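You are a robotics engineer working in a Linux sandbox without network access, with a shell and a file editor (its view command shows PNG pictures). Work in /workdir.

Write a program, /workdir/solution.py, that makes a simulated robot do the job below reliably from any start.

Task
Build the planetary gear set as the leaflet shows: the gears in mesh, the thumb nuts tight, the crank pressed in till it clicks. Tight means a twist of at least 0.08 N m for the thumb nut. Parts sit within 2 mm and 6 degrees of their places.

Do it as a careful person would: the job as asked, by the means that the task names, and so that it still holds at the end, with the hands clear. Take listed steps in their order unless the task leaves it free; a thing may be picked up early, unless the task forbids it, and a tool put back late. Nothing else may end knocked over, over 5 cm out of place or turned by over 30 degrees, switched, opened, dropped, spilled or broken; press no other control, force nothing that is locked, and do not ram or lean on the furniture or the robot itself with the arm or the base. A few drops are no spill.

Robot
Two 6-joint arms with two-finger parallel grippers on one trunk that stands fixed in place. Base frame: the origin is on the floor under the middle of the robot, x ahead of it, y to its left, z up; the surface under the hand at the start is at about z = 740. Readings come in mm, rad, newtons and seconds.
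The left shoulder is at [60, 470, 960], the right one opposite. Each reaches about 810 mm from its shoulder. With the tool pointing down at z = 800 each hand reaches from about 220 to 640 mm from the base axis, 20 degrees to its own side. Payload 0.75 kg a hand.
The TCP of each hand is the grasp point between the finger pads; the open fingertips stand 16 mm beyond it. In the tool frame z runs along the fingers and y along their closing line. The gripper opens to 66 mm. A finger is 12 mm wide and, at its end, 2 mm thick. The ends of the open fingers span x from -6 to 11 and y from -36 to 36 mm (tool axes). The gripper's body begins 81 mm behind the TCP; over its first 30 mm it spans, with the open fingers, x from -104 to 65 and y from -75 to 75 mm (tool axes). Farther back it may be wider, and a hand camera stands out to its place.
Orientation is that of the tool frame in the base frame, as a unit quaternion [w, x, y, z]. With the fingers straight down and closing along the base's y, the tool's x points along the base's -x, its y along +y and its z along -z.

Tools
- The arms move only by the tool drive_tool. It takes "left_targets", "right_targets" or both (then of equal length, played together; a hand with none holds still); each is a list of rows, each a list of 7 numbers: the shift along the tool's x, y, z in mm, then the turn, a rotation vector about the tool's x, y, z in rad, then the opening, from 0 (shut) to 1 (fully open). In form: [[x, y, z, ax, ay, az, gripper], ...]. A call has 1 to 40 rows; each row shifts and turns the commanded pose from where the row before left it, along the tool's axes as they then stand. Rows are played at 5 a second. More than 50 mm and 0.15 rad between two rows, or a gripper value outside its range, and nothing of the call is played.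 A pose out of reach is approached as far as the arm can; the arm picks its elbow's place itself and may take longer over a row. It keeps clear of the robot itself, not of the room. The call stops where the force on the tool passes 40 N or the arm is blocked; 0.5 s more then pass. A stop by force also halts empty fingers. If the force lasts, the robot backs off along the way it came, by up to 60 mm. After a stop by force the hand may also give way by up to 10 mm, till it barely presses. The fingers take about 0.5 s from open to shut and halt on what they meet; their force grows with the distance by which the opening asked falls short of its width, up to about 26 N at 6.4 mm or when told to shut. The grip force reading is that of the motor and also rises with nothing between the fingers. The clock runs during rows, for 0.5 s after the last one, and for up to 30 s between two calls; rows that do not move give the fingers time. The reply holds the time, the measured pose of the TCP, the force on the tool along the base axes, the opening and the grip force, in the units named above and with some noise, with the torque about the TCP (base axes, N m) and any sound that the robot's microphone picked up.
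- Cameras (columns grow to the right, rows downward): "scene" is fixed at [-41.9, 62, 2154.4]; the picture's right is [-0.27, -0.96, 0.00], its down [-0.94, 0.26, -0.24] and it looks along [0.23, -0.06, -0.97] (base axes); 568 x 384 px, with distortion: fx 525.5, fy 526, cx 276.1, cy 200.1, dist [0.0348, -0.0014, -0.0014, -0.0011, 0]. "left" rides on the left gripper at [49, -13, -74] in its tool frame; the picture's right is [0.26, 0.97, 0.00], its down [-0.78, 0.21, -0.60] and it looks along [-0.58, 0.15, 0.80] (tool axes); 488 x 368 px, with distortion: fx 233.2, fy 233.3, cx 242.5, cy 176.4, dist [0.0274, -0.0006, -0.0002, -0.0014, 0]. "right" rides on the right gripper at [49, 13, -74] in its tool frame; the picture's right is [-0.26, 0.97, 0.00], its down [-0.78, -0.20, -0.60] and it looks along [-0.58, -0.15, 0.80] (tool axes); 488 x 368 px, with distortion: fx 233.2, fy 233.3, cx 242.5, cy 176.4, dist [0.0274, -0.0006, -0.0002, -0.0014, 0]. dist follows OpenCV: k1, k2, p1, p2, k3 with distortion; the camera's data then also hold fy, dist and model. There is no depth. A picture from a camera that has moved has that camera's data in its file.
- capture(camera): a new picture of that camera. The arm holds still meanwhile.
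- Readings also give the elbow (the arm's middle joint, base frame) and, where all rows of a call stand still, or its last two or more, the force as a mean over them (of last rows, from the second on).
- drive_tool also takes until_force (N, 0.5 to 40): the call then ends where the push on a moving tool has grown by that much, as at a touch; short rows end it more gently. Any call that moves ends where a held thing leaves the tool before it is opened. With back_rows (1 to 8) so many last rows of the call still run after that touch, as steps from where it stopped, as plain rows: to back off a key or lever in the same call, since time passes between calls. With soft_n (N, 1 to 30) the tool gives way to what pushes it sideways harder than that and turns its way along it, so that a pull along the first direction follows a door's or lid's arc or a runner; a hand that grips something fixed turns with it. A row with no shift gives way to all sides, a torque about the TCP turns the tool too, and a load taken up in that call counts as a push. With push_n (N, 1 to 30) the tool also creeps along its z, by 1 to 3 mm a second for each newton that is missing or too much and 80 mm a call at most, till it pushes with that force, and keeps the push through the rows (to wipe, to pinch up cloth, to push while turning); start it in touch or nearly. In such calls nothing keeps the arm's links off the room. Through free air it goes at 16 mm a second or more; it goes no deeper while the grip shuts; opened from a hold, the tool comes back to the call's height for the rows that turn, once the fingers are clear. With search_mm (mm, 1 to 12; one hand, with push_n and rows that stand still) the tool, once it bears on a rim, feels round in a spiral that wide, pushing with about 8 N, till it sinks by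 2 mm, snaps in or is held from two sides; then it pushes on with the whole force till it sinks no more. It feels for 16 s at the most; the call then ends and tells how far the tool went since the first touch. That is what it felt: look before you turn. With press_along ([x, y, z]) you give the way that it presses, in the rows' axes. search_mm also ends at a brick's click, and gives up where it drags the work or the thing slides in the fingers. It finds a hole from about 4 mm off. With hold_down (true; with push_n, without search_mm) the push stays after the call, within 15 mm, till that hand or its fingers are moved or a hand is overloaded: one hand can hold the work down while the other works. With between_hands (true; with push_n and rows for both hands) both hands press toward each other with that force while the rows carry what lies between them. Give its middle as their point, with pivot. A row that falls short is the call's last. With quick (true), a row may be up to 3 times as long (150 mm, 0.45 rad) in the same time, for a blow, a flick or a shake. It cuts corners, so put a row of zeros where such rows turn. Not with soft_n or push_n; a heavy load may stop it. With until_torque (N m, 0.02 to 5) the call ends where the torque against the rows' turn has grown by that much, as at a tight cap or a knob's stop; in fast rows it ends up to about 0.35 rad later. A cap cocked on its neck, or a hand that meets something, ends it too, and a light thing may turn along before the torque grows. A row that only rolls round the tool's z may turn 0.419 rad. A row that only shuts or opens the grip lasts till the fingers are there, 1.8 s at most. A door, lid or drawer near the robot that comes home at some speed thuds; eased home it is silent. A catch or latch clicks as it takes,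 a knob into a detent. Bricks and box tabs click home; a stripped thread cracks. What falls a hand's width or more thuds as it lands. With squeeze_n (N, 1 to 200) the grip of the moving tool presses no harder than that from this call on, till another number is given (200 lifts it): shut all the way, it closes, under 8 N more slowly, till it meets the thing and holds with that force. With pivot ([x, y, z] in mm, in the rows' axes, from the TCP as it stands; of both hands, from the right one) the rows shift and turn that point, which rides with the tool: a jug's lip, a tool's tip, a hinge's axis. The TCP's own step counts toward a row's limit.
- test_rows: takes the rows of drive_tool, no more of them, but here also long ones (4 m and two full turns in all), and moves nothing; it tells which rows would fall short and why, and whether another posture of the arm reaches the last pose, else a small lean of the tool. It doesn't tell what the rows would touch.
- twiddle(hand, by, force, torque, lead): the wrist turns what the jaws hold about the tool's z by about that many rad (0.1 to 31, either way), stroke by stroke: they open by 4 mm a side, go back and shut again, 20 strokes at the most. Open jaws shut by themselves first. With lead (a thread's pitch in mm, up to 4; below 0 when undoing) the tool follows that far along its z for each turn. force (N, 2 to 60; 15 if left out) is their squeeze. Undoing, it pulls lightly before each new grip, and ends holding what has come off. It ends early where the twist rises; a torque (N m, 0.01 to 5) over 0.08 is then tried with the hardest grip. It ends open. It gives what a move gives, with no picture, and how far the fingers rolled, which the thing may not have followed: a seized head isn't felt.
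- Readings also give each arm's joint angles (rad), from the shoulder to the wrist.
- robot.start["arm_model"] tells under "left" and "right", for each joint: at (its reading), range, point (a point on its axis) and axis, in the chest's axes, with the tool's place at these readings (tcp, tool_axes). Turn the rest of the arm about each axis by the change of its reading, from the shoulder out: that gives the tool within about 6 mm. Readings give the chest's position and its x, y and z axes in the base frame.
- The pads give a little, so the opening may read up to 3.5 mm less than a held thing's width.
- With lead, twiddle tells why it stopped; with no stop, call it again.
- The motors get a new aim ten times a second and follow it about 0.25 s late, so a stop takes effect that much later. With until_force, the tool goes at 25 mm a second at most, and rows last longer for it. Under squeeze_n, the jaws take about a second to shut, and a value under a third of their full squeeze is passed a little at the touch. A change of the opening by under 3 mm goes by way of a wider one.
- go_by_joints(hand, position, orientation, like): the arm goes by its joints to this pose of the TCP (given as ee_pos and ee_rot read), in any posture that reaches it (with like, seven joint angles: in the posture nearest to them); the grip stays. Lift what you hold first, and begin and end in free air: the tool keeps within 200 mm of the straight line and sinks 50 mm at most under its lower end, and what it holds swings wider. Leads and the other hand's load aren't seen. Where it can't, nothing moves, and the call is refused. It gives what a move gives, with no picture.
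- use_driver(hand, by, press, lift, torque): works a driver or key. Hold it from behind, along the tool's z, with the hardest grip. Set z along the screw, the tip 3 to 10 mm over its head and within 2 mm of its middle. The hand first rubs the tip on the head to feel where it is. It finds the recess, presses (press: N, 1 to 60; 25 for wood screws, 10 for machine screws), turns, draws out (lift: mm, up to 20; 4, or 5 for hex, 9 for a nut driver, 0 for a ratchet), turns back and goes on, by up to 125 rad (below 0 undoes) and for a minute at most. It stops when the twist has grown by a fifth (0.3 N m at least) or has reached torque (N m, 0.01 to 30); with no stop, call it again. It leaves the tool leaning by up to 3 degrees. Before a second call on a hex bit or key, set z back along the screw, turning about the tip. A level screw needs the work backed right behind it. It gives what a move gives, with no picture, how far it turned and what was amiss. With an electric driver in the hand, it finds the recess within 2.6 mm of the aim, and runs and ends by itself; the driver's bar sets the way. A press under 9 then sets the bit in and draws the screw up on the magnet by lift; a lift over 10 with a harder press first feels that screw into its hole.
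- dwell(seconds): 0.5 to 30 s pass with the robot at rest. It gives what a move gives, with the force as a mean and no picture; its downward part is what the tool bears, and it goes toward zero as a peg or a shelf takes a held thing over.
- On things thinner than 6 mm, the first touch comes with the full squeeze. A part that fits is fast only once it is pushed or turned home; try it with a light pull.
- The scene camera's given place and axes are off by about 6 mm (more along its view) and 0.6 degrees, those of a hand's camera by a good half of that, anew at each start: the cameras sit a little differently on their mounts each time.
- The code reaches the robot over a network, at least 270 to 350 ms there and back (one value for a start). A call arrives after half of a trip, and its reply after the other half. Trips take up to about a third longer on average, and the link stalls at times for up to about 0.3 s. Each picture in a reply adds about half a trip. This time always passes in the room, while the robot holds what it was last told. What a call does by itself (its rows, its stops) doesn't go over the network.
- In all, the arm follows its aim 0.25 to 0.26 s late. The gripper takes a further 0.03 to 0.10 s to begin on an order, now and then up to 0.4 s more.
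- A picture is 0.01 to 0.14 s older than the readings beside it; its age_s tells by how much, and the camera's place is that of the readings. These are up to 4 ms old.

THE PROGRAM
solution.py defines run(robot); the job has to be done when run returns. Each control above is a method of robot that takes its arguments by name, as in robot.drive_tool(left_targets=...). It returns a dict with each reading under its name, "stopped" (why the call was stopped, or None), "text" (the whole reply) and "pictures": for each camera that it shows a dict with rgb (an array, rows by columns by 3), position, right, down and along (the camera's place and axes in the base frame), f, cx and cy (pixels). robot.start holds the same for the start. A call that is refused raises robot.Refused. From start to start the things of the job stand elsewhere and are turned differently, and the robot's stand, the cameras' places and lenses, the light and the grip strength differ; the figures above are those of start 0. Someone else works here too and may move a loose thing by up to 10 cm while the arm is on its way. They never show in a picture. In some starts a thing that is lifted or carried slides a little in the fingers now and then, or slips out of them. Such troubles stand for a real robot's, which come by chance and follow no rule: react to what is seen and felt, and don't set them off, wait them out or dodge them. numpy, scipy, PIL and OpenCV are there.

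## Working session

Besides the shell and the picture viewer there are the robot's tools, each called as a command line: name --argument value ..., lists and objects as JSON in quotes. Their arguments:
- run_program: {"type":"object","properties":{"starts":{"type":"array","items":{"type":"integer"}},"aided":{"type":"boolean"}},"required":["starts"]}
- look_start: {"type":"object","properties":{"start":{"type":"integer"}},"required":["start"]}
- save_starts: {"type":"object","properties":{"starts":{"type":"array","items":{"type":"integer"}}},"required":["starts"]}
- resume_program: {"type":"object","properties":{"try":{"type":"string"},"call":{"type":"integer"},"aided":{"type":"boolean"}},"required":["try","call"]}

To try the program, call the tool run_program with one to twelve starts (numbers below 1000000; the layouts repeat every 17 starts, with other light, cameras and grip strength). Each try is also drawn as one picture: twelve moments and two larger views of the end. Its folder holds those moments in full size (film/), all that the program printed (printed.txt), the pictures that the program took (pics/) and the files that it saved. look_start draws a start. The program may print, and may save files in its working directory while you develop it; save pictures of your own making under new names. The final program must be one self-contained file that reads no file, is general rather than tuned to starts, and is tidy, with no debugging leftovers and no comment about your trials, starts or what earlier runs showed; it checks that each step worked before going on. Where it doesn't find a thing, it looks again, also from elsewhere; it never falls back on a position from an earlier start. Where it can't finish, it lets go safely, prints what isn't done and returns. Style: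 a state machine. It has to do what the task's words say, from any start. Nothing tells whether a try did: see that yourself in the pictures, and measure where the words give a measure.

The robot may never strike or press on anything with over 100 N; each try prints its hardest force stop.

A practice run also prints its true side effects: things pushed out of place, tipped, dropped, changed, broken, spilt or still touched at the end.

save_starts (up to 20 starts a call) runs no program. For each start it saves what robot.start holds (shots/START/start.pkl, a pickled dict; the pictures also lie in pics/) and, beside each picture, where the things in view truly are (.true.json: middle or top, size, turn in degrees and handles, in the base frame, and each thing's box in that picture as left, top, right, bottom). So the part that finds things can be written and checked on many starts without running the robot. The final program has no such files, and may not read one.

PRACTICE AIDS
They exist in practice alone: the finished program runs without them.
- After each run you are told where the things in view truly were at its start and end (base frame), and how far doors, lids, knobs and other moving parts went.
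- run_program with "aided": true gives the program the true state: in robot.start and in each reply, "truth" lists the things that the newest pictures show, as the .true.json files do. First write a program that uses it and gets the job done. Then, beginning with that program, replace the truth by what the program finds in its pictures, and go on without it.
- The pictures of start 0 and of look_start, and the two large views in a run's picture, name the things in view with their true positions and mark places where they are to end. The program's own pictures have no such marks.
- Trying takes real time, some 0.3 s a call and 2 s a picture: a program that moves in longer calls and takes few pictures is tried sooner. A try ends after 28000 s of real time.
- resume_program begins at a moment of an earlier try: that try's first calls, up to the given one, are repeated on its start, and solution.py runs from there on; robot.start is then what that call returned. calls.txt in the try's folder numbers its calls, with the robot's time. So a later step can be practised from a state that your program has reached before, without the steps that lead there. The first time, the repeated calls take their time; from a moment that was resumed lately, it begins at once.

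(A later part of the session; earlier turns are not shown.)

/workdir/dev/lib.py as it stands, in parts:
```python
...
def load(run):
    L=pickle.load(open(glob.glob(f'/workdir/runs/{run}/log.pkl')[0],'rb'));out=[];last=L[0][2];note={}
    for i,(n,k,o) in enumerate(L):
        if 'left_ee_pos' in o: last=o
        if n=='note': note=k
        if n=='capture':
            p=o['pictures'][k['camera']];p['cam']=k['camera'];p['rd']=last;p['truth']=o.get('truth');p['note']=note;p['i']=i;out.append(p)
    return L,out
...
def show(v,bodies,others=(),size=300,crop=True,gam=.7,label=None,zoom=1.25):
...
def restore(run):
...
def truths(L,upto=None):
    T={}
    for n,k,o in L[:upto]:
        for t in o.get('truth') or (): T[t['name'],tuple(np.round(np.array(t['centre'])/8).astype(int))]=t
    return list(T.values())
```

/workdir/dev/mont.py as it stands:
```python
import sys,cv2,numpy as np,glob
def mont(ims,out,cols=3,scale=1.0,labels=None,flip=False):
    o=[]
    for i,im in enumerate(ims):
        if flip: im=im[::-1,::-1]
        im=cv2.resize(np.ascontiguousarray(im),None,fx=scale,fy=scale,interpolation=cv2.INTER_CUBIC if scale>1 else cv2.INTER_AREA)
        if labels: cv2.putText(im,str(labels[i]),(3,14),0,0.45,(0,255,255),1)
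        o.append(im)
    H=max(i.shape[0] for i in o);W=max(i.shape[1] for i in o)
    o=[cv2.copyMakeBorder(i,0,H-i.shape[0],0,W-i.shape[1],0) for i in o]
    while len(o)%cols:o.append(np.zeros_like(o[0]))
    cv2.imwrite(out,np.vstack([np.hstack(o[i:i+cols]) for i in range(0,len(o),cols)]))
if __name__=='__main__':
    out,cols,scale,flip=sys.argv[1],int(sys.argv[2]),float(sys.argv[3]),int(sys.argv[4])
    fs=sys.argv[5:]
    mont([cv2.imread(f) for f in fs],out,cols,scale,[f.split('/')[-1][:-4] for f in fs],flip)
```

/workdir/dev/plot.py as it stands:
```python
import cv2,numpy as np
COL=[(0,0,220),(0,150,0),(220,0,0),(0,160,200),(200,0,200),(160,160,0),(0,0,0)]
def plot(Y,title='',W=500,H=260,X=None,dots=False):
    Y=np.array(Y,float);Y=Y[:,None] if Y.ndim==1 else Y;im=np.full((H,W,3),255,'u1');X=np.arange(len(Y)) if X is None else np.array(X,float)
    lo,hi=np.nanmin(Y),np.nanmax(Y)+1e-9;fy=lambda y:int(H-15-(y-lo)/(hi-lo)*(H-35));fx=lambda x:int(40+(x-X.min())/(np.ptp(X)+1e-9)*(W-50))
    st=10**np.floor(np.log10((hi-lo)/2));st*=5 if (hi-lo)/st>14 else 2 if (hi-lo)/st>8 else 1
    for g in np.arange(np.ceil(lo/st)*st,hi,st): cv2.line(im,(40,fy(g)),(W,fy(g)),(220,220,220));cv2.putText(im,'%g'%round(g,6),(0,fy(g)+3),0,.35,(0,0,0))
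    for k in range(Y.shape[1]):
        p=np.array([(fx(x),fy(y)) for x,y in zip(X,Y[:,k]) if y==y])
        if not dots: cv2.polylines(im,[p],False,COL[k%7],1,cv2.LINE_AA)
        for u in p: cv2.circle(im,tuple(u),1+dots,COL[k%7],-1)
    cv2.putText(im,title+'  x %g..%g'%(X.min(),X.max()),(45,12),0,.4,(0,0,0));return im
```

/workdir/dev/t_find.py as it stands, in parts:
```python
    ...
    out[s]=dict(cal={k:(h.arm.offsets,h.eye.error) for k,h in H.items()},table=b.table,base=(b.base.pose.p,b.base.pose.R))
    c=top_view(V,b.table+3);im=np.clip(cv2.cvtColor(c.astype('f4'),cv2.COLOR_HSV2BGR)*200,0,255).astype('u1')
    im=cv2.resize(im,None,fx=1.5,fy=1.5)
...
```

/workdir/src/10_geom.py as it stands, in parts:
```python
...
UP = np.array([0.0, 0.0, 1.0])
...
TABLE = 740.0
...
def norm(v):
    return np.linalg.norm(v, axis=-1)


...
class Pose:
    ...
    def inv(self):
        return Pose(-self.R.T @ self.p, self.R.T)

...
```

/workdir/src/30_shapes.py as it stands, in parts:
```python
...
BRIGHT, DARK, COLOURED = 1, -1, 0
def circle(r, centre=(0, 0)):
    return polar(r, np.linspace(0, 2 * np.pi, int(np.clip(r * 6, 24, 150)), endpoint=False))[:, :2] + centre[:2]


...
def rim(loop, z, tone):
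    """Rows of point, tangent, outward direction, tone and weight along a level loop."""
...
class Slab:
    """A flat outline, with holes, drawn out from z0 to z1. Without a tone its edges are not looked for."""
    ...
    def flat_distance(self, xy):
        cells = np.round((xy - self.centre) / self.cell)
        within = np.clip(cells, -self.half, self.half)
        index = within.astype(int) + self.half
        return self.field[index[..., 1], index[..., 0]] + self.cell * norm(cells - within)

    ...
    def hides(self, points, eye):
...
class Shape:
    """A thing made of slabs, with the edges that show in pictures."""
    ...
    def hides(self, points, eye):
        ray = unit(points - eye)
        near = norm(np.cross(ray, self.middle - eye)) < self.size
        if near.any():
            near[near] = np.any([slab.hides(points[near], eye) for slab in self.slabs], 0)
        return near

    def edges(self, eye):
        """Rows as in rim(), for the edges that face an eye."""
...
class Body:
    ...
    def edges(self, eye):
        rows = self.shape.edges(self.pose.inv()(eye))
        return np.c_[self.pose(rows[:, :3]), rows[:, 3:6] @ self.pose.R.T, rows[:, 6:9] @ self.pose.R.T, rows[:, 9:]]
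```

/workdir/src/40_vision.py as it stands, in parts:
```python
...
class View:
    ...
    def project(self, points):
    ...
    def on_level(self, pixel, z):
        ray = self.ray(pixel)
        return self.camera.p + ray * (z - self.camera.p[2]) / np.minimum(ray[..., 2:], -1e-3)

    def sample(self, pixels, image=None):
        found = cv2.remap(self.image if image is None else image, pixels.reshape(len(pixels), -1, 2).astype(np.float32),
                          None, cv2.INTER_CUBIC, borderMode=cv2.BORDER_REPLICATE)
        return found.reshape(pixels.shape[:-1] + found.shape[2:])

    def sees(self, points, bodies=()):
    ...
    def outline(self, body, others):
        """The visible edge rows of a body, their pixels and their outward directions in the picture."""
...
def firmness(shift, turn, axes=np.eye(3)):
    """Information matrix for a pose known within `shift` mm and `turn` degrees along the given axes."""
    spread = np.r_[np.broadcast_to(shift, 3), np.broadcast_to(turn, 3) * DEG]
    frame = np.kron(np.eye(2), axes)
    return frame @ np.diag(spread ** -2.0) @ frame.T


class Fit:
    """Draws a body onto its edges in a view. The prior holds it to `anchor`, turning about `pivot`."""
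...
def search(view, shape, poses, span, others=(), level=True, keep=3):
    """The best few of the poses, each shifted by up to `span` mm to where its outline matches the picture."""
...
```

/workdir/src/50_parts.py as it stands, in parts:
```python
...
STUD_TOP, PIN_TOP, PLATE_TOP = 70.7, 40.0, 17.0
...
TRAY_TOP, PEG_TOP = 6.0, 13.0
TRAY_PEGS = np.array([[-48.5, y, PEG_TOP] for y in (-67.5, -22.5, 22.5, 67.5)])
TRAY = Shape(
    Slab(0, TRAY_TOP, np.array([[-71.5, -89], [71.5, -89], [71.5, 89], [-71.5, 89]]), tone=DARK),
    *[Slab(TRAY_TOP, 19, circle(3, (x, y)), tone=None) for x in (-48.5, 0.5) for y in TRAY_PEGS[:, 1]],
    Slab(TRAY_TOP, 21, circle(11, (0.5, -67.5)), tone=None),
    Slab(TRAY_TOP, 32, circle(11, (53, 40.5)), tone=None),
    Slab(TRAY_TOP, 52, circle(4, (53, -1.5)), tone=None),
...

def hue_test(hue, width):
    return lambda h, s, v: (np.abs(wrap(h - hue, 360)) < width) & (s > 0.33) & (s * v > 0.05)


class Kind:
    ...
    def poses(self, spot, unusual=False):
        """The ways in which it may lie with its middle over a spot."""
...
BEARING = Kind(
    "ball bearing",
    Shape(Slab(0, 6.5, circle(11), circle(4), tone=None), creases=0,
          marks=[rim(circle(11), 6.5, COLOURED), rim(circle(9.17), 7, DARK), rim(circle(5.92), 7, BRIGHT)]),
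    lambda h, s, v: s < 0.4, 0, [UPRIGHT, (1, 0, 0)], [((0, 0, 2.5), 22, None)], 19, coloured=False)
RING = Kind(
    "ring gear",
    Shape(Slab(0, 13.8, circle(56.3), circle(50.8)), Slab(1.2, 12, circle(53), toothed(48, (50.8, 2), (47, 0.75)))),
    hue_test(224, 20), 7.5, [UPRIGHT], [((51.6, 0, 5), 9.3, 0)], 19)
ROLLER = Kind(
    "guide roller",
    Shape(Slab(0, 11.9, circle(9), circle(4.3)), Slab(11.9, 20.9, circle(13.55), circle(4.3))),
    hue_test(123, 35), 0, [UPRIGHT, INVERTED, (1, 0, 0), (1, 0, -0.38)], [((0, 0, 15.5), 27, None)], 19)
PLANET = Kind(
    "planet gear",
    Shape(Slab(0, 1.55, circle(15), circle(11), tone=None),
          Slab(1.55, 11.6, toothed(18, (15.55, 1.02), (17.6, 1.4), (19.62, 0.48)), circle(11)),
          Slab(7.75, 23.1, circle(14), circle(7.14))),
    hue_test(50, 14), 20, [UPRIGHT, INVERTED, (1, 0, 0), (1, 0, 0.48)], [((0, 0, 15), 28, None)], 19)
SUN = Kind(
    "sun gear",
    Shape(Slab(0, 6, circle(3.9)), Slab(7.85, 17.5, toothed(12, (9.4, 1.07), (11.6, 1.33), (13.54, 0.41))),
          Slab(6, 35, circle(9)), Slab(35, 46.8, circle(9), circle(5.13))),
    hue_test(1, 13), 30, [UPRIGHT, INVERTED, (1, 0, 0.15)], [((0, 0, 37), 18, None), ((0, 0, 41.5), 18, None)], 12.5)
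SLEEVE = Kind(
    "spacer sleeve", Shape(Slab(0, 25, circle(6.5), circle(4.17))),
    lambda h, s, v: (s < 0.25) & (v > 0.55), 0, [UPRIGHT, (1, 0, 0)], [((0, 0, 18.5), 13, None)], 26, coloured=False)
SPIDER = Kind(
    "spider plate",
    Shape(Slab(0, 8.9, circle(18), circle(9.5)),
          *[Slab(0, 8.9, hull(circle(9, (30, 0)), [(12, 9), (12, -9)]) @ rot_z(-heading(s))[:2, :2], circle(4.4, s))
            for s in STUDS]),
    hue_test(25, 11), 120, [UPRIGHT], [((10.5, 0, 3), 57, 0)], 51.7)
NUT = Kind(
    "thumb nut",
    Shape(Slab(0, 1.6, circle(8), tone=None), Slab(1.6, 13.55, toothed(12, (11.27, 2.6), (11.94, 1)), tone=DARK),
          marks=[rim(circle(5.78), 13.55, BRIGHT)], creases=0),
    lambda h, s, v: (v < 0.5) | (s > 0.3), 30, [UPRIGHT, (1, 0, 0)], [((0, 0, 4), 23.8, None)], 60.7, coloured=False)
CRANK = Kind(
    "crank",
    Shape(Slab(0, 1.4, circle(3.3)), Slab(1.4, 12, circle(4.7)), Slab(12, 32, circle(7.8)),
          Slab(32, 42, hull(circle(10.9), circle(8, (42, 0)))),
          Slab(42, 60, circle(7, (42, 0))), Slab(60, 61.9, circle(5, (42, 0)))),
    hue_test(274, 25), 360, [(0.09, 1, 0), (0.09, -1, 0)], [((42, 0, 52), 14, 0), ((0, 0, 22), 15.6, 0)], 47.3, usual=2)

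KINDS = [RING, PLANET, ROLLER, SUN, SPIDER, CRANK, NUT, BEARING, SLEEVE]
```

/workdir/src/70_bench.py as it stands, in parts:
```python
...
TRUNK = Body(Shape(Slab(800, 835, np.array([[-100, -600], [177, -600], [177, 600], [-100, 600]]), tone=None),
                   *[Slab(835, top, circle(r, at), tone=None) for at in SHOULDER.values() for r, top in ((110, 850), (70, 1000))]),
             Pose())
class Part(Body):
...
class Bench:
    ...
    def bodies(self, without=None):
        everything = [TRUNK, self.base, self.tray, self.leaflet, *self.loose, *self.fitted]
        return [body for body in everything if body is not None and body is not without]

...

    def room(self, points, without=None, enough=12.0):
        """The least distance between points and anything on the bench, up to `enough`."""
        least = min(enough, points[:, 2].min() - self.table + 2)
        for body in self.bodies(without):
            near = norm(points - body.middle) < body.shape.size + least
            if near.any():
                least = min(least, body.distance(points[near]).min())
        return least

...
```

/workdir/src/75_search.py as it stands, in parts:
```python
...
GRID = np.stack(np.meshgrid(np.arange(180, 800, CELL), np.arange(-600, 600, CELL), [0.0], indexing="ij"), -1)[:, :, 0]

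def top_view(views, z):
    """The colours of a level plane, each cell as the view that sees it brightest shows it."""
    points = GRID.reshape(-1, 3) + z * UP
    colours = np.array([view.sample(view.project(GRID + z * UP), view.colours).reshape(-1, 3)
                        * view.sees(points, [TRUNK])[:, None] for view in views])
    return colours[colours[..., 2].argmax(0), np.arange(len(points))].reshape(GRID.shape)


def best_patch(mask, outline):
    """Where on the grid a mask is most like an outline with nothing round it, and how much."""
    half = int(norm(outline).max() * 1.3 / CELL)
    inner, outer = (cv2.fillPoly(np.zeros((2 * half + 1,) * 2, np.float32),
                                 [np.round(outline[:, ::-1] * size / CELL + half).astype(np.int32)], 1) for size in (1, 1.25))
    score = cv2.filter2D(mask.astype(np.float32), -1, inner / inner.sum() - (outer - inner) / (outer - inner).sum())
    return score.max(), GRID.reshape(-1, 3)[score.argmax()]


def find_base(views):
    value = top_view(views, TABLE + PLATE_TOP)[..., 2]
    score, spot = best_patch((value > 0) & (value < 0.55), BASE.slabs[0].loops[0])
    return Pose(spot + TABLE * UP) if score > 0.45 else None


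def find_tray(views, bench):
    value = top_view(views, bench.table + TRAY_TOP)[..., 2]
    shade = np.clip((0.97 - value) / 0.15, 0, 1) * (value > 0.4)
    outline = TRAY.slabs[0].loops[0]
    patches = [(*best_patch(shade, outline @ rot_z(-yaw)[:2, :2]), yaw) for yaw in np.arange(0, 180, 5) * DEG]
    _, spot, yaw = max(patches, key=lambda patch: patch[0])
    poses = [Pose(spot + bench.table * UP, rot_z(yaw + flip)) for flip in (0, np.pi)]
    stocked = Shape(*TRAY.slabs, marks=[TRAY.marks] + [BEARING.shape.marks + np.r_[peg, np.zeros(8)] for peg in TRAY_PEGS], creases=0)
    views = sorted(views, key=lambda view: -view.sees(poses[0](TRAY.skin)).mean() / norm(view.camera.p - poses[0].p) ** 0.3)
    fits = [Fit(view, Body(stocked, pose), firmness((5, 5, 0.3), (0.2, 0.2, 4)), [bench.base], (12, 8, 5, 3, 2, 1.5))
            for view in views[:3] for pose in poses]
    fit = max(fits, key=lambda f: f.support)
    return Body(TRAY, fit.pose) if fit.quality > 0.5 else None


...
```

View /workdir/v/a.png

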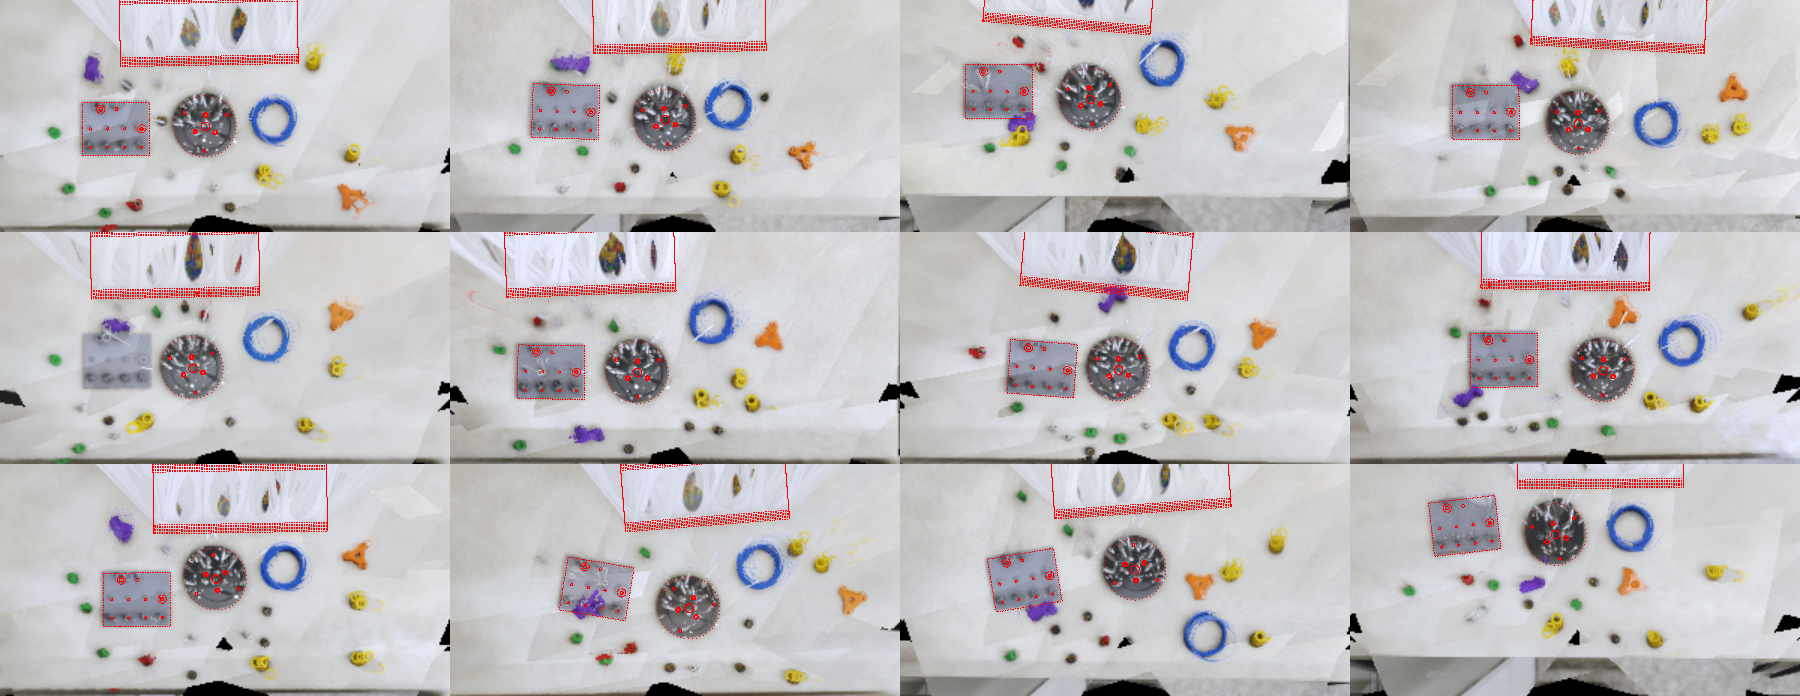

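```bash
cd /workdir && python - <<'E'
p='src/75_search.py';s=open(p).read()
a=s.index('def top_view');b=s.index('def best_patch')
s=s[:a]+'''def top_view(views, z):
    """Saturation and value on a level plane, as most of the views show them; 0 where none does."""
    points = GRID + z * UP
    colours = np.array([view.sample(view.project(points), view.colours)[..., 1:] for view in views])
    unseen = np.array([~view.sees(points.reshape(-1, 3), [TRUNK]).reshape(GRID.shape[:2]) for view in views])
    return np.moveaxis(np.ma.median(np.ma.array(colours, mask=np.stack([unseen] * 2, -1)), 0).filled(0), -1, 0)


'''+s[b:]
s=s.replace("value = top_view(views, TABLE + PLATE_TOP)[..., 2]","_, value = top_view(views, TABLE + PLATE_TOP)")
s=s.replace("value = top_view(views, bench.table + TRAY_TOP)[..., 2]","_, value = top_view(views, bench.table + TRAY_TOP)")
s=s.replace("shade = np.clip((0.97 - value) / 0.15, 0, 1) * (value > 0.4)","shade = np.clip((0.95 - value) / 0.15, 0, 1) * (value > 0.3) * (bench.base.distance(GRID + (bench.table + 9) * UP) > 5)")
s+='''

def blobs(view, mask):
    """Middle pixel, area and wholeness of each patch of a mask."""
    count, _, stats, middles = cv2.connectedComponentsWithStats(mask.astype(np.uint8))
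    for (x, y, width, height, area), middle in zip(stats[1:], middles[1:]):
        yield middle, area, 0 < x < mask.shape[1] - width and 0 < y < mask.shape[0] - height


def hints(view, bench):
    """Places in a view that may show a loose part: (promise, view, pixel, kinds that it could be)."""
    hue, saturation, value = np.moveaxis(view.colours, -1, 0)
    around = cv2.morphologyEx(value, cv2.MORPH_CLOSE, np.ones((45, 45)))
    masks = [(kind.colour(hue, saturation, value), [kind], 120) for kind in KINDS if kind.coloured]
    masks.append((value < 0.62 * around, [kind for kind in KINDS if not kind.coloured], 12))
    for mask, kinds, least in masks:
        for pixel, area, whole in blobs(view, mask):
            spot = view.on_level(pixel, bench.table + 12)
            distance = norm(spot - view.camera.p)
            size = area * (distance / view.focal[0]) ** 2
            if least < size < 6 * max(kind.shape.size for kind in kinds) ** 2 and distance < 480 and spot[0] > 170:
                yield -distance - 200 * (not whole) - 1000 * (len(kinds) > 1), view, pixel, kinds


def likeness(view, kind, fit, others):
    """How well a fitted part matches the picture in edges and colour, from 0 to 1."""
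    rows, pixels, across = view.outline(Body(kind.shape, fit.pose), others)
    if fit.support < 15 or len(rows) < 10:
        return 0.0
    inside = view.colours[tuple(np.round(pixels - across).astype(int).T[::-1])]
    return fit.quality * min(1.0, kind.colour(*inside.T).mean() / 0.6)


def resting(pose, shift=3.0):
    """What is known of a part that lies on something, before it is looked at."""
    if abs(pose.R[2, 2]) > 0.99:
        return firmness((shift, shift, 0.25), (0.2, 0.2, 8))
    return firmness((shift, shift, 2), (8, 8, 10))


def locate(view, bench, kind, poses, span, without=None):
    """The best match for a part near the poses, and its likeness."""
    others = bench.bodies(without)
    fits = [Fit(view, Body(kind.shape, pose), resting(pose), others, (3, 2, 1.5) if abs(pose.R[2, 2]) > 0.99 else (8, 5, 5, 3, 2, 1.5))
            for pose in search(view, kind.shape, poses, span, others, keep=4)]
    most = max([fit.support for fit in fits] + [1])
    return max([(likeness(view, kind, fit, others) * (fit.support / most) ** 0.3, Part(kind, fit.pose)) for fit in fits],
               key=lambda match: match[0], default=(0.0, None))


def find_parts(views, bench, kinds=KINDS, unusual=False):
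    """Adds the loose parts that the views show and that are not known yet."""
    for _, view, pixel, could_be in sorted((h for view in views for h in hints(view, bench)), key=lambda hint: -hint[0]):
        sight = np.array([view.on_level(pixel, bench.table + z) for z in range(9, 70, 3)])
        explained = any(body.distance(sight).min() < 2.5 for body in bench.bodies()) or any(
            part.kind in could_be and norm(sight - part.middle).min() < part.shape.size for part in bench.loose)
        if explained or not view.sees(sight[:1], [TRUNK, *filter(None, [bench.leaflet])])[0]:
            continue
        matches = []
        for kind in set(could_be) & set(kinds):
            spot = view.on_level(pixel, bench.table + min(kind.shape.height, 25) * 0.7)
            matches += [locate(view, bench, kind, list(kind.poses(bench.under(spot, kind), unusual)), 0.5 * kind.shape.size + 6)]
        score, part = max(matches, key=lambda match: match[0], default=(0.0, None))
        if score > 0.5 and bench.room(part.pose(part.shape.skin)) > -3:
            part.score, part.view = score, view
            bench.loose.append(part)
'''
open(p,'w').write(s)
p='src/70_bench.py';s=open(p).read()
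s=s.replace('''    def room(self''','''    def under(self, spot, kind):
        """The point on which a part would stand at a spot."""
        height = 0.0
        if self.tray is not None:
            local = self.tray.pose.inv()(spot)[:2]
            if kind is BEARING and norm(TRAY_PEGS[:, :2] - local).min() < 15:
                height = PEG_TOP
            elif TRAY.slabs[0].flat_distance(local) < 0:
                height = TRAY_TOP
        return np.array([spot[0], spot[1], self.table + height])

    def room(self''')
open(p,'w').write(s)
p='src/50_parts.py';s=open(p).read()
s=s.replace("[(0.09, 1, 0), (0.09, -1, 0)], [((42, 0, 52), 14, 0), ((0, 0, 22), 15.6, 0)], 47.3, usual=2)","[(0.09, 1, 0), (0.09, -1, 0), (-0.38, 0, 0.92), (0.56, 0, -0.83)],\n    [((42, 0, 52), 14, 0), ((0, 0, 22), 15.6, 0)], 47.3, usual=4)")
open(p,'w').write(s)
p='dev/t_find.py';s=open(p).read()
s=s[:s.index("    c=top_view")]+"    out[s].update(tray=b.tray,leaflet=l)\npickle.dump(out,open('/tmp/w009.pkl','wb'))\n"
open(p,'w').write(s)
E
python dev/t_find.py | cut -c1-75
cat >> dev/lib.py <<'E'
def world009(s):
    L,H,b,V=restore(f'009_start{s}');w=pickle.load(open('/tmp/w009.pkl','rb'))[s]
    for h,(o,e) in w['cal'].items(): H[h].arm.offsets,H[h].eye.error=o,e
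    b.table=w['table'];b.base.pose=Pose(*w['base']);b.tray=w['tray'];b.leaflet=w['leaflet']
    return L,H,b,[v.picture['eye'].view(v.picture) for v in V]
E
cat > dev/t_parts.py <<'E'
import sys; sys.path.insert(0,'dev')
from lib import *
from collections import Counter
ims=[];N={RING:1,PLANET:3,ROLLER:3,SUN:1,SPIDER:1,CRANK:1,NUT:3,BEARING:4,SLEEVE:3}
for s in map(int,sys.argv[2:]):
    L,H,b,V=world009(s);T=truths(L);t0=time.time();find_parts(V,b);c=Counter(p.kind for p in b.loose)
    print(s,round(time.time()-t0,1),{k.name:c[k]-N[k] for k in KINDS if c[k]!=N[k]},{k.name[:6]:round(float(min(p.score for p in b.loose if p.kind is k)),2) for k in c})
    for p in b.loose:
        d=min([norm(p.middle-t['centre']) for t in T if t['name']==p.kind.name]+[999])
        if (d>14 and not(p.kind is NUT and c[NUT]==3)) or p.kind is CRANK: ims.append(show(p.view,[p],size=160,label=f'{s} {p.kind.name[:8]} {p.score:.2f} {d:.0f}',zoom=1.5))
    pickle.dump([(p.kind.name,p.pose) for p in b.loose],open(f'/tmp/parts{s}.pkl','wb'))
mont(ims,sys.argv[1],10)
E
export OMP_NUM_THREADS=1; python dev/t_parts.py v/a.png 0 1 2 4 5 7 & python dev/t_parts.py v/b.png 8 9 10 12 13 16; wait; python dev/mont.py v/a.png 1 1 0 v/a.png v/b.png
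```

```text
0 [-27.  -3.] 12 [2.89 5.33 0.08] [ 1.94  4.65 -2.92] (array([628.8 ,  52.9
1 [-11.   3.] 12 [-0.14 -2.78 -0.38] [ 2.95 -3.27 -3.17] (array([663.69, -1
2 [-14.   9.] 12 [-0.28  1.7   0.67] [ 2.64  2.36 -1.68] (array([727.53, 15
4 [-3. -9.] 12 [-2.82  2.32 -0.22] None (array([ 671.72, -107.54,  739.78])
5 [-7. -6.] 12 [ 0.54 -0.08  0.02] None (array([627.72, 140.13, 740.02]), a
7 [-4.  8.] 11 [ 0.08 -0.22 -0.56] [ 0.4  -0.57 -3.46] (array([636.01, 226.
8 [ 2. 12.] 12 [-3.55 -3.19 -0.09] [-0.51 -2.51 -2.86] (array([642.56,  72.
9 [ -5. -20.] 12 [ 7.51  4.32 -0.17] [ 2.52  4.06 -2.4 ] (array([649.27,  4
10 [-16.   8.] 12 [ 3.62 -0.45  0.53] [ 4.36  0.71 -2.03] (array([619.79, -
12 [3. 2.] 12 [-6.76  4.3   0.15] [-9.24  4.27 -2.34] (array([637.34, -63.7
13 [-7. -2.] 12 [-1.2  -5.03  0.28] [ 2.18 -1.96 -2.49] (array([670.91, -39
16 [-23.   0.] 11 [ 7.58  0.05 -0.42] [ 9.48  0.54 -3.42] (array([738.21, -
8 12.8 {'thumb nut': 1, 'ball bearing': -1} {'sun ge': 0.69, 'guide ': 0.75, 'planet': 0.81, 'spider': 0.95, 'ring g': 0.79, 'crank': 0.83, 'thumb ': 0.55, 'spacer': 0.76, 'ball b': 0.53}
9 13.8 {'thumb nut': 2, 'ball bearing': -3, 'spacer sleeve': 2} {'guide ': 0.81, 'ring g': 0.77, 'spider': 0.61, 'planet': 0.8, 'crank': 0.87, 'sun ge': 0.86, 'spacer': 0.77, 'thumb ': 0.51, 'ball b': 1.0}
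10 15.2 {'thumb nut': 2, 'ball bearing': -3} {'guide ': 0.87, 'planet': 0.8, 'sun ge': 0.77, 'ring g': 0.81, 'spider': 0.95, 'crank': 0.91, 'spacer': 0.53, 'thumb ': 0.5, 'ball b': 0.93}
12 11.1 {'ball bearing': -1} {'spider': 0.94, 'planet': 0.84, 'ring g': 0.85, 'guide ': 0.85, 'sun ge': 0.88, 'crank': 0.81, 'spacer': 0.51, 'thumb ': 0.97, 'ball b': 0.78}
13 13.2 {'ball bearing': 1, 'spacer sleeve': 1} {'spider': 0.93, 'planet': 0.81, 'guide ': 0.74, 'ring g': 0.81, 'sun ge': 0.8, 'crank': 0.75, 'spacer': 0.53, 'thumb ': 0.73, 'ball b': 0.57}
16 16.7 {'ball bearing': 3, 'spacer sleeve': 2} {'crank': 0.79, 'spider': 0.86, 'guide ': 0.79, 'sun ge': 0.88, 'planet': 0.83, 'ring g': 0.63, 'thumb ': 0.87, 'ball b': 0.52, 'spacer': 0.6}
0 13.3 {'ball bearing': -2, 'spacer sleeve': 2} {'guide ': 0.78, 'sun ge': 0.76, 'planet': 0.78, 'ring g': 0.72, 'spider': 0.94, 'crank': 0.71, 'thumb ': 0.75, 'spacer': 0.53, 'ball b': 0.61}
1 13.8 {'thumb nut': 1, 'spacer sleeve': 3} {'planet': 0.74, 'sun ge': 0.82, 'ring g': 0.86, 'crank': 0.87, 'guide ': 0.85, 'spider': 0.98, 'ball b': 0.52, 'thumb ': 0.69, 'spacer': 0.54}
2 17.5 {'thumb nut': 1, 'ball bearing': -1, 'spacer sleeve': 2} {'planet': 0.81, 'guide ': 0.79, 'sun ge': 0.68, 'crank': 0.73, 'ring g': 0.86, 'spider': 0.98, 'thumb ': 0.52, 'ball b': 0.61, 'spacer': 0.53}
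4 18.3 {'thumb nut': 1, 'ball bearing': 2, 'spacer sleeve': 3} {'guide ': 0.8, 'planet': 0.84, 'spider': 0.95, 'crank': 0.78, 'ring g': 0.81, 'sun ge': 0.74, 'spacer': 0.53, 'ball b': 0.51, 'thumb ': 0.61}
5 21.4 {'thumb nut': 2, 'ball bearing': 3, 'spacer sleeve': 1} {'guide ': 0.72, 'sun ge': 0.69, 'planet': 0.73, 'ring g': 0.86, 'crank': 0.63, 'spider': 0.95, 'thumb ': 0.5, 'spacer': 0.5, 'ball b': 0.56}
7 15.7 {'thumb nut': 1, 'ball bearing': -1, 'spacer sleeve': 4} {'guide ': 0.81, 'planet': 0.73, 'crank': 0.73, 'spider': 0.86, 'ring g': 0.69, 'sun ge': 0.78, 'thumb ': 0.76, 'ball b': 0.54, 'spacer': 0.54}
```

View /workdir/v/a.png

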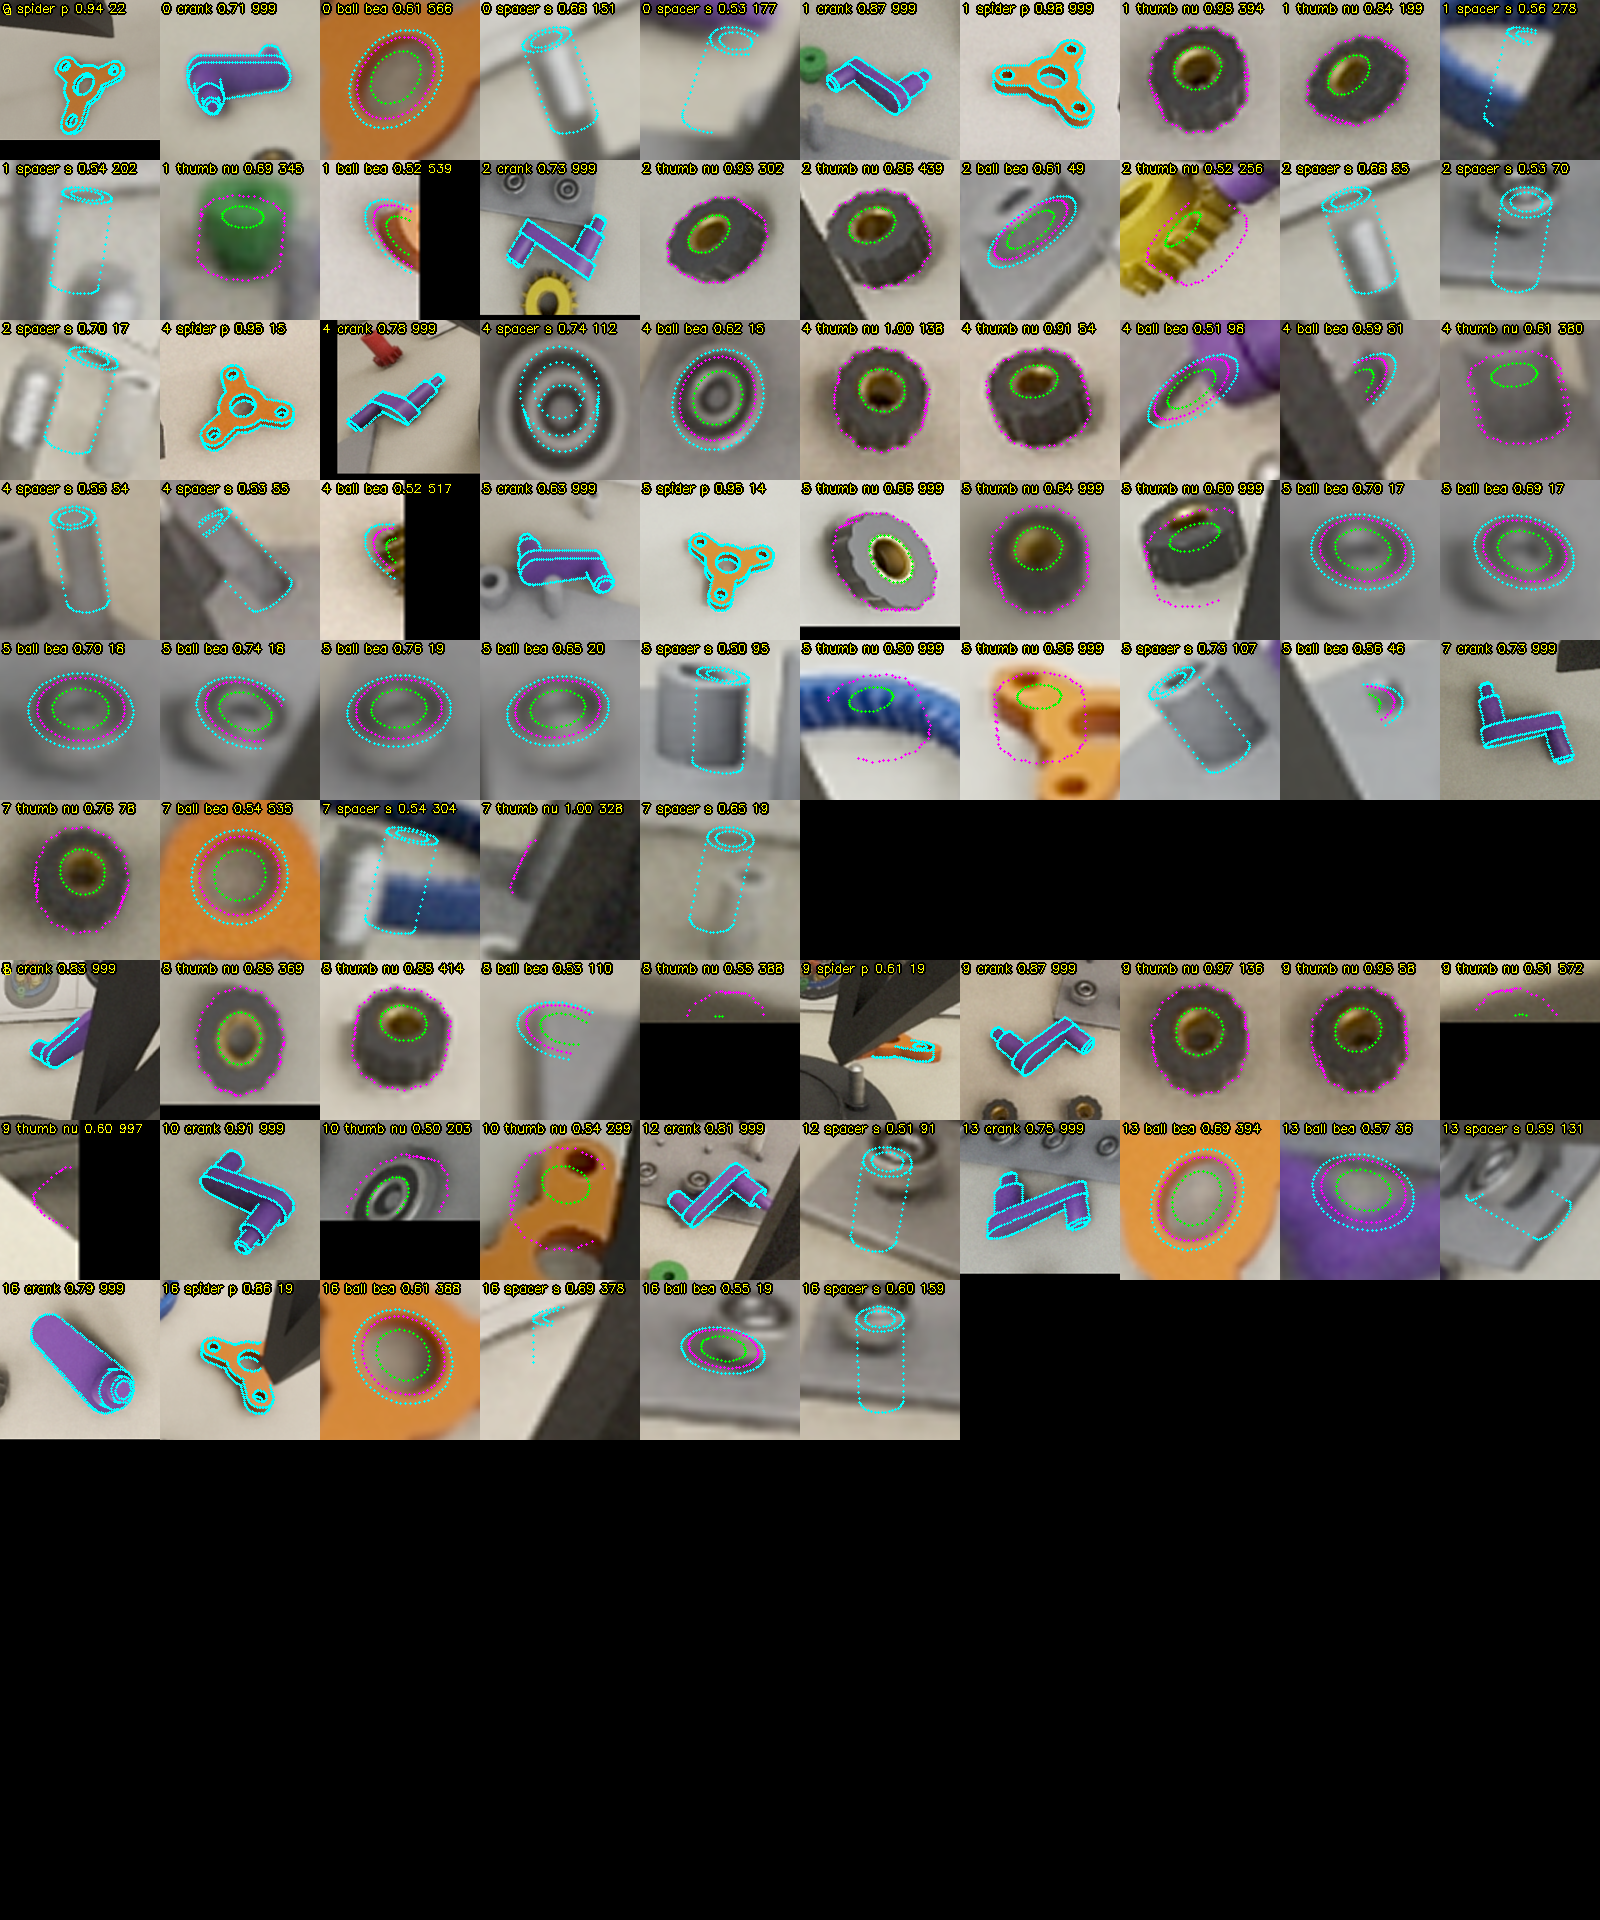

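```bash
cd /workdir && cat > /tmp/a.py <<'E'
import sys; sys.path.insert(0,'dev')
from lib import *
import lib
F=lib.Fit;log=[]
class F2(F):
    def __init__(s,v,b,*a,**k): F.__init__(s,v,b,*a,**k);log.append((v,b,s))
lib.Fit=F2;ims=[]
for s in (4,5,0,12):
    L,H,b,V=world009(s);log.clear();find_tray(V,b);print([(round(f.quality,2),round(f.support)) for v,bd,f in log])
    for v,bd,f in sorted(log,key=lambda x:-x[2].support)[:2]: ims.append(show(v,[Body(bd.shape,f.pose)],size=400,zoom=1.05,label=f'{f.quality:.2f}'))
mont(ims,'v/a.png',4)
E
python /tmp/a.py | sed 's/np.float64//g'
```

```text
[((0.23), 246), ((0.34), 364), ((0.16), 135), ((0.21), 200), ((0.23), 227), ((0.29), 283)]
[((0.24), 258), ((0.29), 315), ((0.08), 61), ((0.08), 59), ((0.23), 166), ((0.24), 163)]
[((0.4), 440), ((0.73), 790), ((0.3), 280), ((0.75), 552), ((0.16), 150), ((0.71), 301)]
[((0.41), 293), ((0.77), 759), ((0.36), 366), ((0.72), 606), ((0.35), 269), ((0.74), 550)]
```

View /workdir/v/a.png

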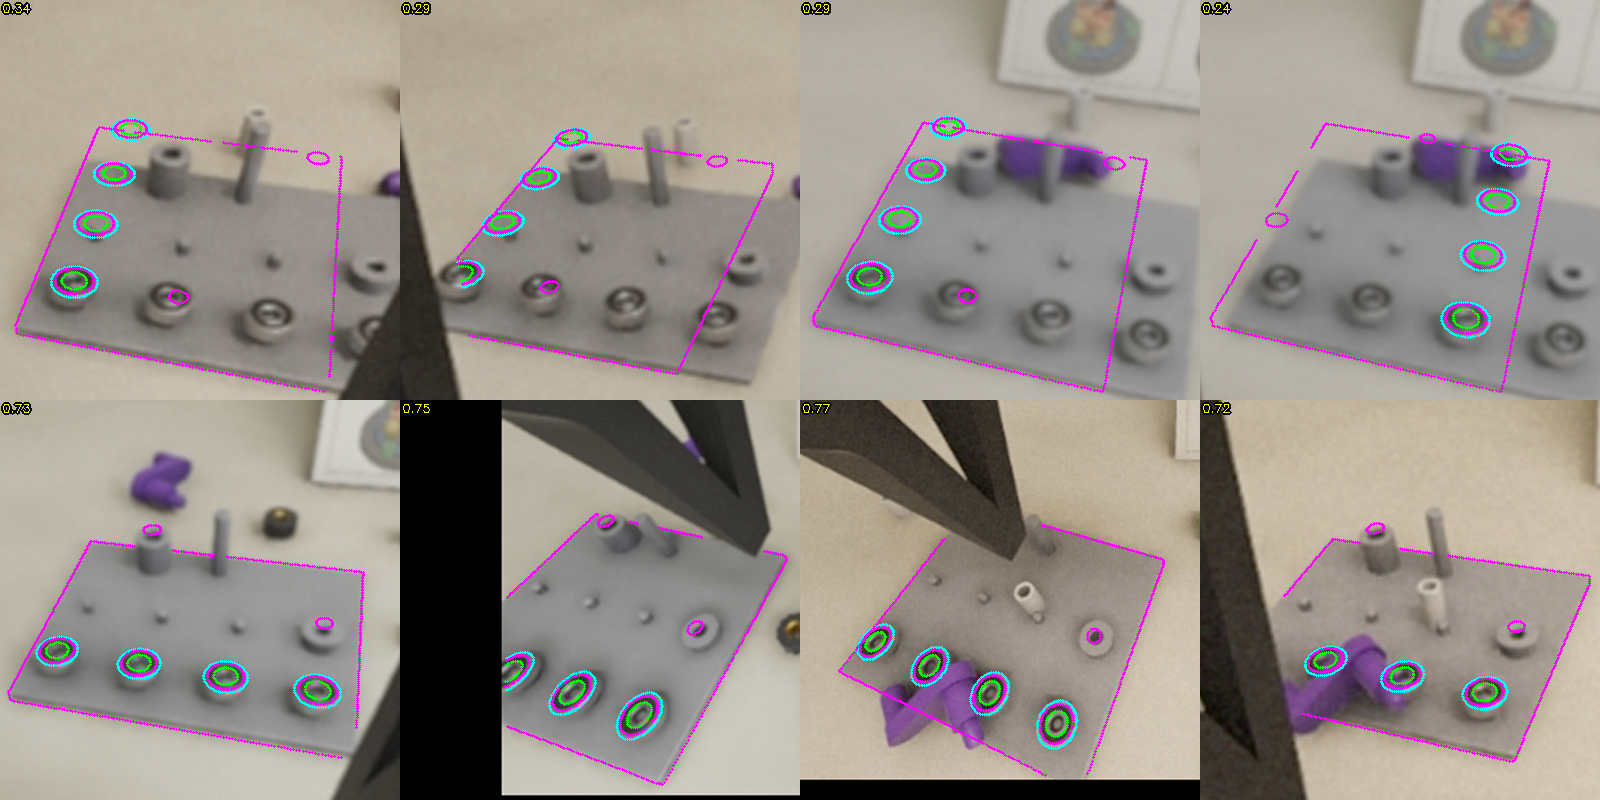

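```bash
cd /workdir && python - <<'E'
p='src/50_parts.py';s=open(p).read()
a=s.index("    *[Slab(TRAY_TOP, 19");b=s.index("def hue_test")
s=s[:a]+'''    *[Slab(TRAY_TOP, PEG_TOP, circle(3, peg), tone=None) for peg in TRAY_PEGS],
    *[Slab(TRAY_TOP, 11, circle(2, (0.5, y)), tone=None) for y in TRAY_PEGS[1:, 1]],
    Slab(TRAY_TOP, 18, circle(11, (0.5, -67.5)), tone=None),
    Slab(TRAY_TOP, 29, circle(11, (53, 40.5)), tone=None),
    Slab(TRAY_TOP, 52, circle(4, (53, -1.5)), tone=None),
    marks=[rim(circle(4.3, (0.5, -67.5)), 18, DARK), rim(circle(5.2, (53, 40.5)), 29, DARK)],
    creases=0)


'''+s[b:]
s=s.replace('''Shape(Slab(0, 25, circle(6.5), circle(4.17))),''','''Shape(Slab(0, 25, circle(6.5), circle(4.17)), marks=[rim(circle(4.17), 25, DARK)]),''')
s=s.replace("lambda h, s, v: (v < 0.5) | (s > 0.3), 30","lambda h, s, v: (v < 0.75) & (s < 0.33) | hue_test(38, 15)(h, s, v), 30")
open(p,'w').write(s)
p='src/75_search.py';s=open(p).read()
s=s.replace("for flip in (0, np.pi)]","for flip in np.arange(4) * np.pi / 2]")
s=s.replace("for view in views[:3] for pose in poses]\n    fit = max(fits, key=lambda f: f.support)\n    return Body(TRAY, fit.pose) if fit.quality > 0.5 else None","for view in views[:3] for pose in search(view, stocked, poses, 30, keep=2)]\n    fits = [fit for fit in fits if fit.quality > 0.5]\n    return Body(TRAY, max(fits, key=lambda fit: fit.support).pose) if fits else None")
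a=s.index("def find_parts")
s=s[:a]+'''def visible_share(view, body, others):
    """How much of a body's outline shows in a view."""
    points = body.edges(view.camera.p)[::4, :3]
    points = points[~body.hides(points, view.camera.p)]
    return view.sees(points, others).mean() if len(points) else 0.0


def confirmation(views, bench, part):
    """The mean likeness of a part in the three views that show its place best."""
    others = bench.bodies(part)
    near = sorted((view for view in views if view.sees(part.middle[None])[0]), key=lambda v: norm(v.camera.p - part.middle))
    scores = []
    for view in near:
        if len(scores) < 3 and visible_share(view, part, others) > 0.7:
            scores.append(locate(view, bench, part.kind, [part.pose], 2, part)[0])
    return (sum(scores) + 0.1) / (len(scores) + 0.3)


def find_parts(views, bench, kinds=KINDS, unusual=False):
    """Adds the loose parts that the views show and that are not known yet."""
    for _, view, pixel, could_be in sorted((h for view in views for h in hints(view, bench)), key=lambda hint: -hint[0]):
        sight = np.array([view.on_level(pixel, bench.table + z) for z in range(9, 70, 3)])
        explained = any(body.distance(sight).min() < 2.5 for body in bench.bodies()) or any(
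            part.kind in could_be and norm(sight - part.middle).min() < part.shape.size for part in bench.loose)
        if explained or not view.sees(sight[:1], [TRUNK, *filter(None, [bench.leaflet])])[0]:
            continue
        matches = []
        for kind in (kind for kind in could_be if kind in kinds):
            spot = view.on_level(pixel, bench.table + min(kind.shape.height, 25) * (0.6 if kind.coloured else 0.9))
            poses = list(kind.poses(bench.under(spot, kind), unusual))
            score, part = locate(view, bench, kind, poses, 0.5 * kind.shape.size + 6)
            if score > 0.5 and bench.room(part.pose(part.shape.skin)) > -3 and visible_share(view, part, bench.bodies()) > 0.7:
                part.score, part.view = confirmation(views, bench, part), view
                matches += [part] * (part.score > 0.55)
        if matches:
            bench.loose.append(max(matches, key=lambda part: part.score))
    for kind in kinds:
        found = sorted((part for part in bench.loose if part.kind is kind), key=lambda part: -part.score)
'''
s=s.replace("[part] * (part.score > 0.55)","[part] * bool(part.score > 0.55)")
s=s.replace('''                yield -distance - 200 * (not whole) - 1000 * (len(kinds) > 1), view, pixel, kinds
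''','''                yield -distance - 200 * (not whole) - 2000 * (len(kinds) > 1), view, pixel, kinds
    for top in bench.tray.pose(TRAY_PEGS + 7 * UP) if bench.tray else ():
        if view.sees(top[None])[0]:
            yield -norm(top - view.camera.p) - 1000, view, view.project(top), [BEARING]
''')
s=s.replace("for z in range(9, 70, 3)])","for z in range(18 if could_be == [BEARING] else 9, 70, 3)])")
open(p,'w').write(s)
p='dev/t_parts.py';s=open(p).read()
s=s.replace("if (d>14 and not(p.kind is NUT and c[NUT]==3)) or p.kind is CRANK:","if (d>14 and not((p.kind is NUT or p.kind.coloured) and c[p.kind]==N[p.kind])) or p.score<.65:")
open(p,'w').write(s)
E
export OMP_NUM_THREADS=1;python dev/t_find.py | grep -c None;  python dev/t_parts.py v/a.png 0 1 2 4 5 7 & python dev/t_parts.py v/b.png 8 9 10 12 13 16; wait; python dev/mont.py v/a.png 1 1 0 v/a.png v/b.png
```

```text
0
8 15.6 {} {'sun ge': 0.64, 'guide ': 0.79, 'planet': 0.76, 'ring g': 0.77, 'crank': 0.69, 'spider': 0.87, 'ball b': 0.67, 'thumb ': 0.7, 'spacer': 0.72}
9 20.8 {} {'guide ': 0.83, 'ring g': 0.72, 'planet': 0.75, 'spider': 0.9, 'crank': 0.82, 'sun ge': 0.72, 'ball b': 0.77, 'spacer': 0.69, 'thumb ': 0.85}
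10 18.8 {} {'guide ': 0.85, 'planet': 0.8, 'sun ge': 0.71, 'ring g': 0.79, 'spider': 0.9, 'crank': 0.83, 'ball b': 0.74, 'spacer': 0.82, 'thumb ': 0.72}
12 13.5 {'spacer sleeve': -1} {'spider': 0.91, 'planet': 0.82, 'ring g': 0.73, 'guide ': 0.81, 'sun ge': 0.78, 'crank': 0.76, 'ball b': 0.73, 'spacer': 0.69, 'thumb ': 0.76}
13 17.2 {'ring gear': -1, 'spacer sleeve': -2} {'spider': 0.82, 'planet': 0.65, 'guide ': 0.7, 'sun ge': 0.74, 'crank': 0.69, 'ball b': 0.65, 'spacer': 0.7, 'thumb ': 0.69}
16 20.2 {'ball bearing': 1} {'crank': 0.73, 'spider': 0.83, 'guide ': 0.74, 'sun ge': 0.77, 'planet': 0.75, 'ring g': 0.58, 'ball b': 0.6, 'thumb ': 0.72, 'spacer': 0.74}
0 15.9 {} {'guide ': 0.74, 'sun ge': 0.67, 'planet': 0.61, 'ring g': 0.65, 'spider': 0.72, 'crank': 0.68, 'ball b': 0.59, 'thumb ': 0.68, 'spacer': 0.63}
1 17.1 {'thumb nut': 1} {'planet': 0.71, 'sun ge': 0.72, 'ring g': 0.8, 'crank': 0.78, 'guide ': 0.79, 'spider': 0.82, 'ball b': 0.72, 'spacer': 0.6, 'thumb ': 0.79}
2 22.0 {} {'planet': 0.78, 'guide ': 0.81, 'crank': 0.72, 'sun ge': 0.63, 'ring g': 0.77, 'spider': 0.91, 'ball b': 0.77, 'thumb ': 0.74, 'spacer': 0.66}
4 17.7 {} {'guide ': 0.81, 'planet': 0.81, 'spider': 0.89, 'crank': 0.73, 'ring g': 0.79, 'sun ge': 0.66, 'ball b': 0.71, 'spacer': 0.63, 'thumb ': 0.78}
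5 16.7 {'spacer sleeve': -2} {'guide ': 0.7, 'sun ge': 0.6, 'planet': 0.66, 'ring g': 0.78, 'crank': 0.63, 'spider': 0.89, 'ball b': 0.58, 'thumb ': 0.62, 'spacer': 0.59}
7 18.5 {} {'guide ': 0.76, 'crank': 0.72, 'spider': 0.8, 'planet': 0.67, 'ring g': 0.61, 'sun ge': 0.64, 'ball b': 0.67, 'thumb ': 0.75, 'spacer': 0.62}
```

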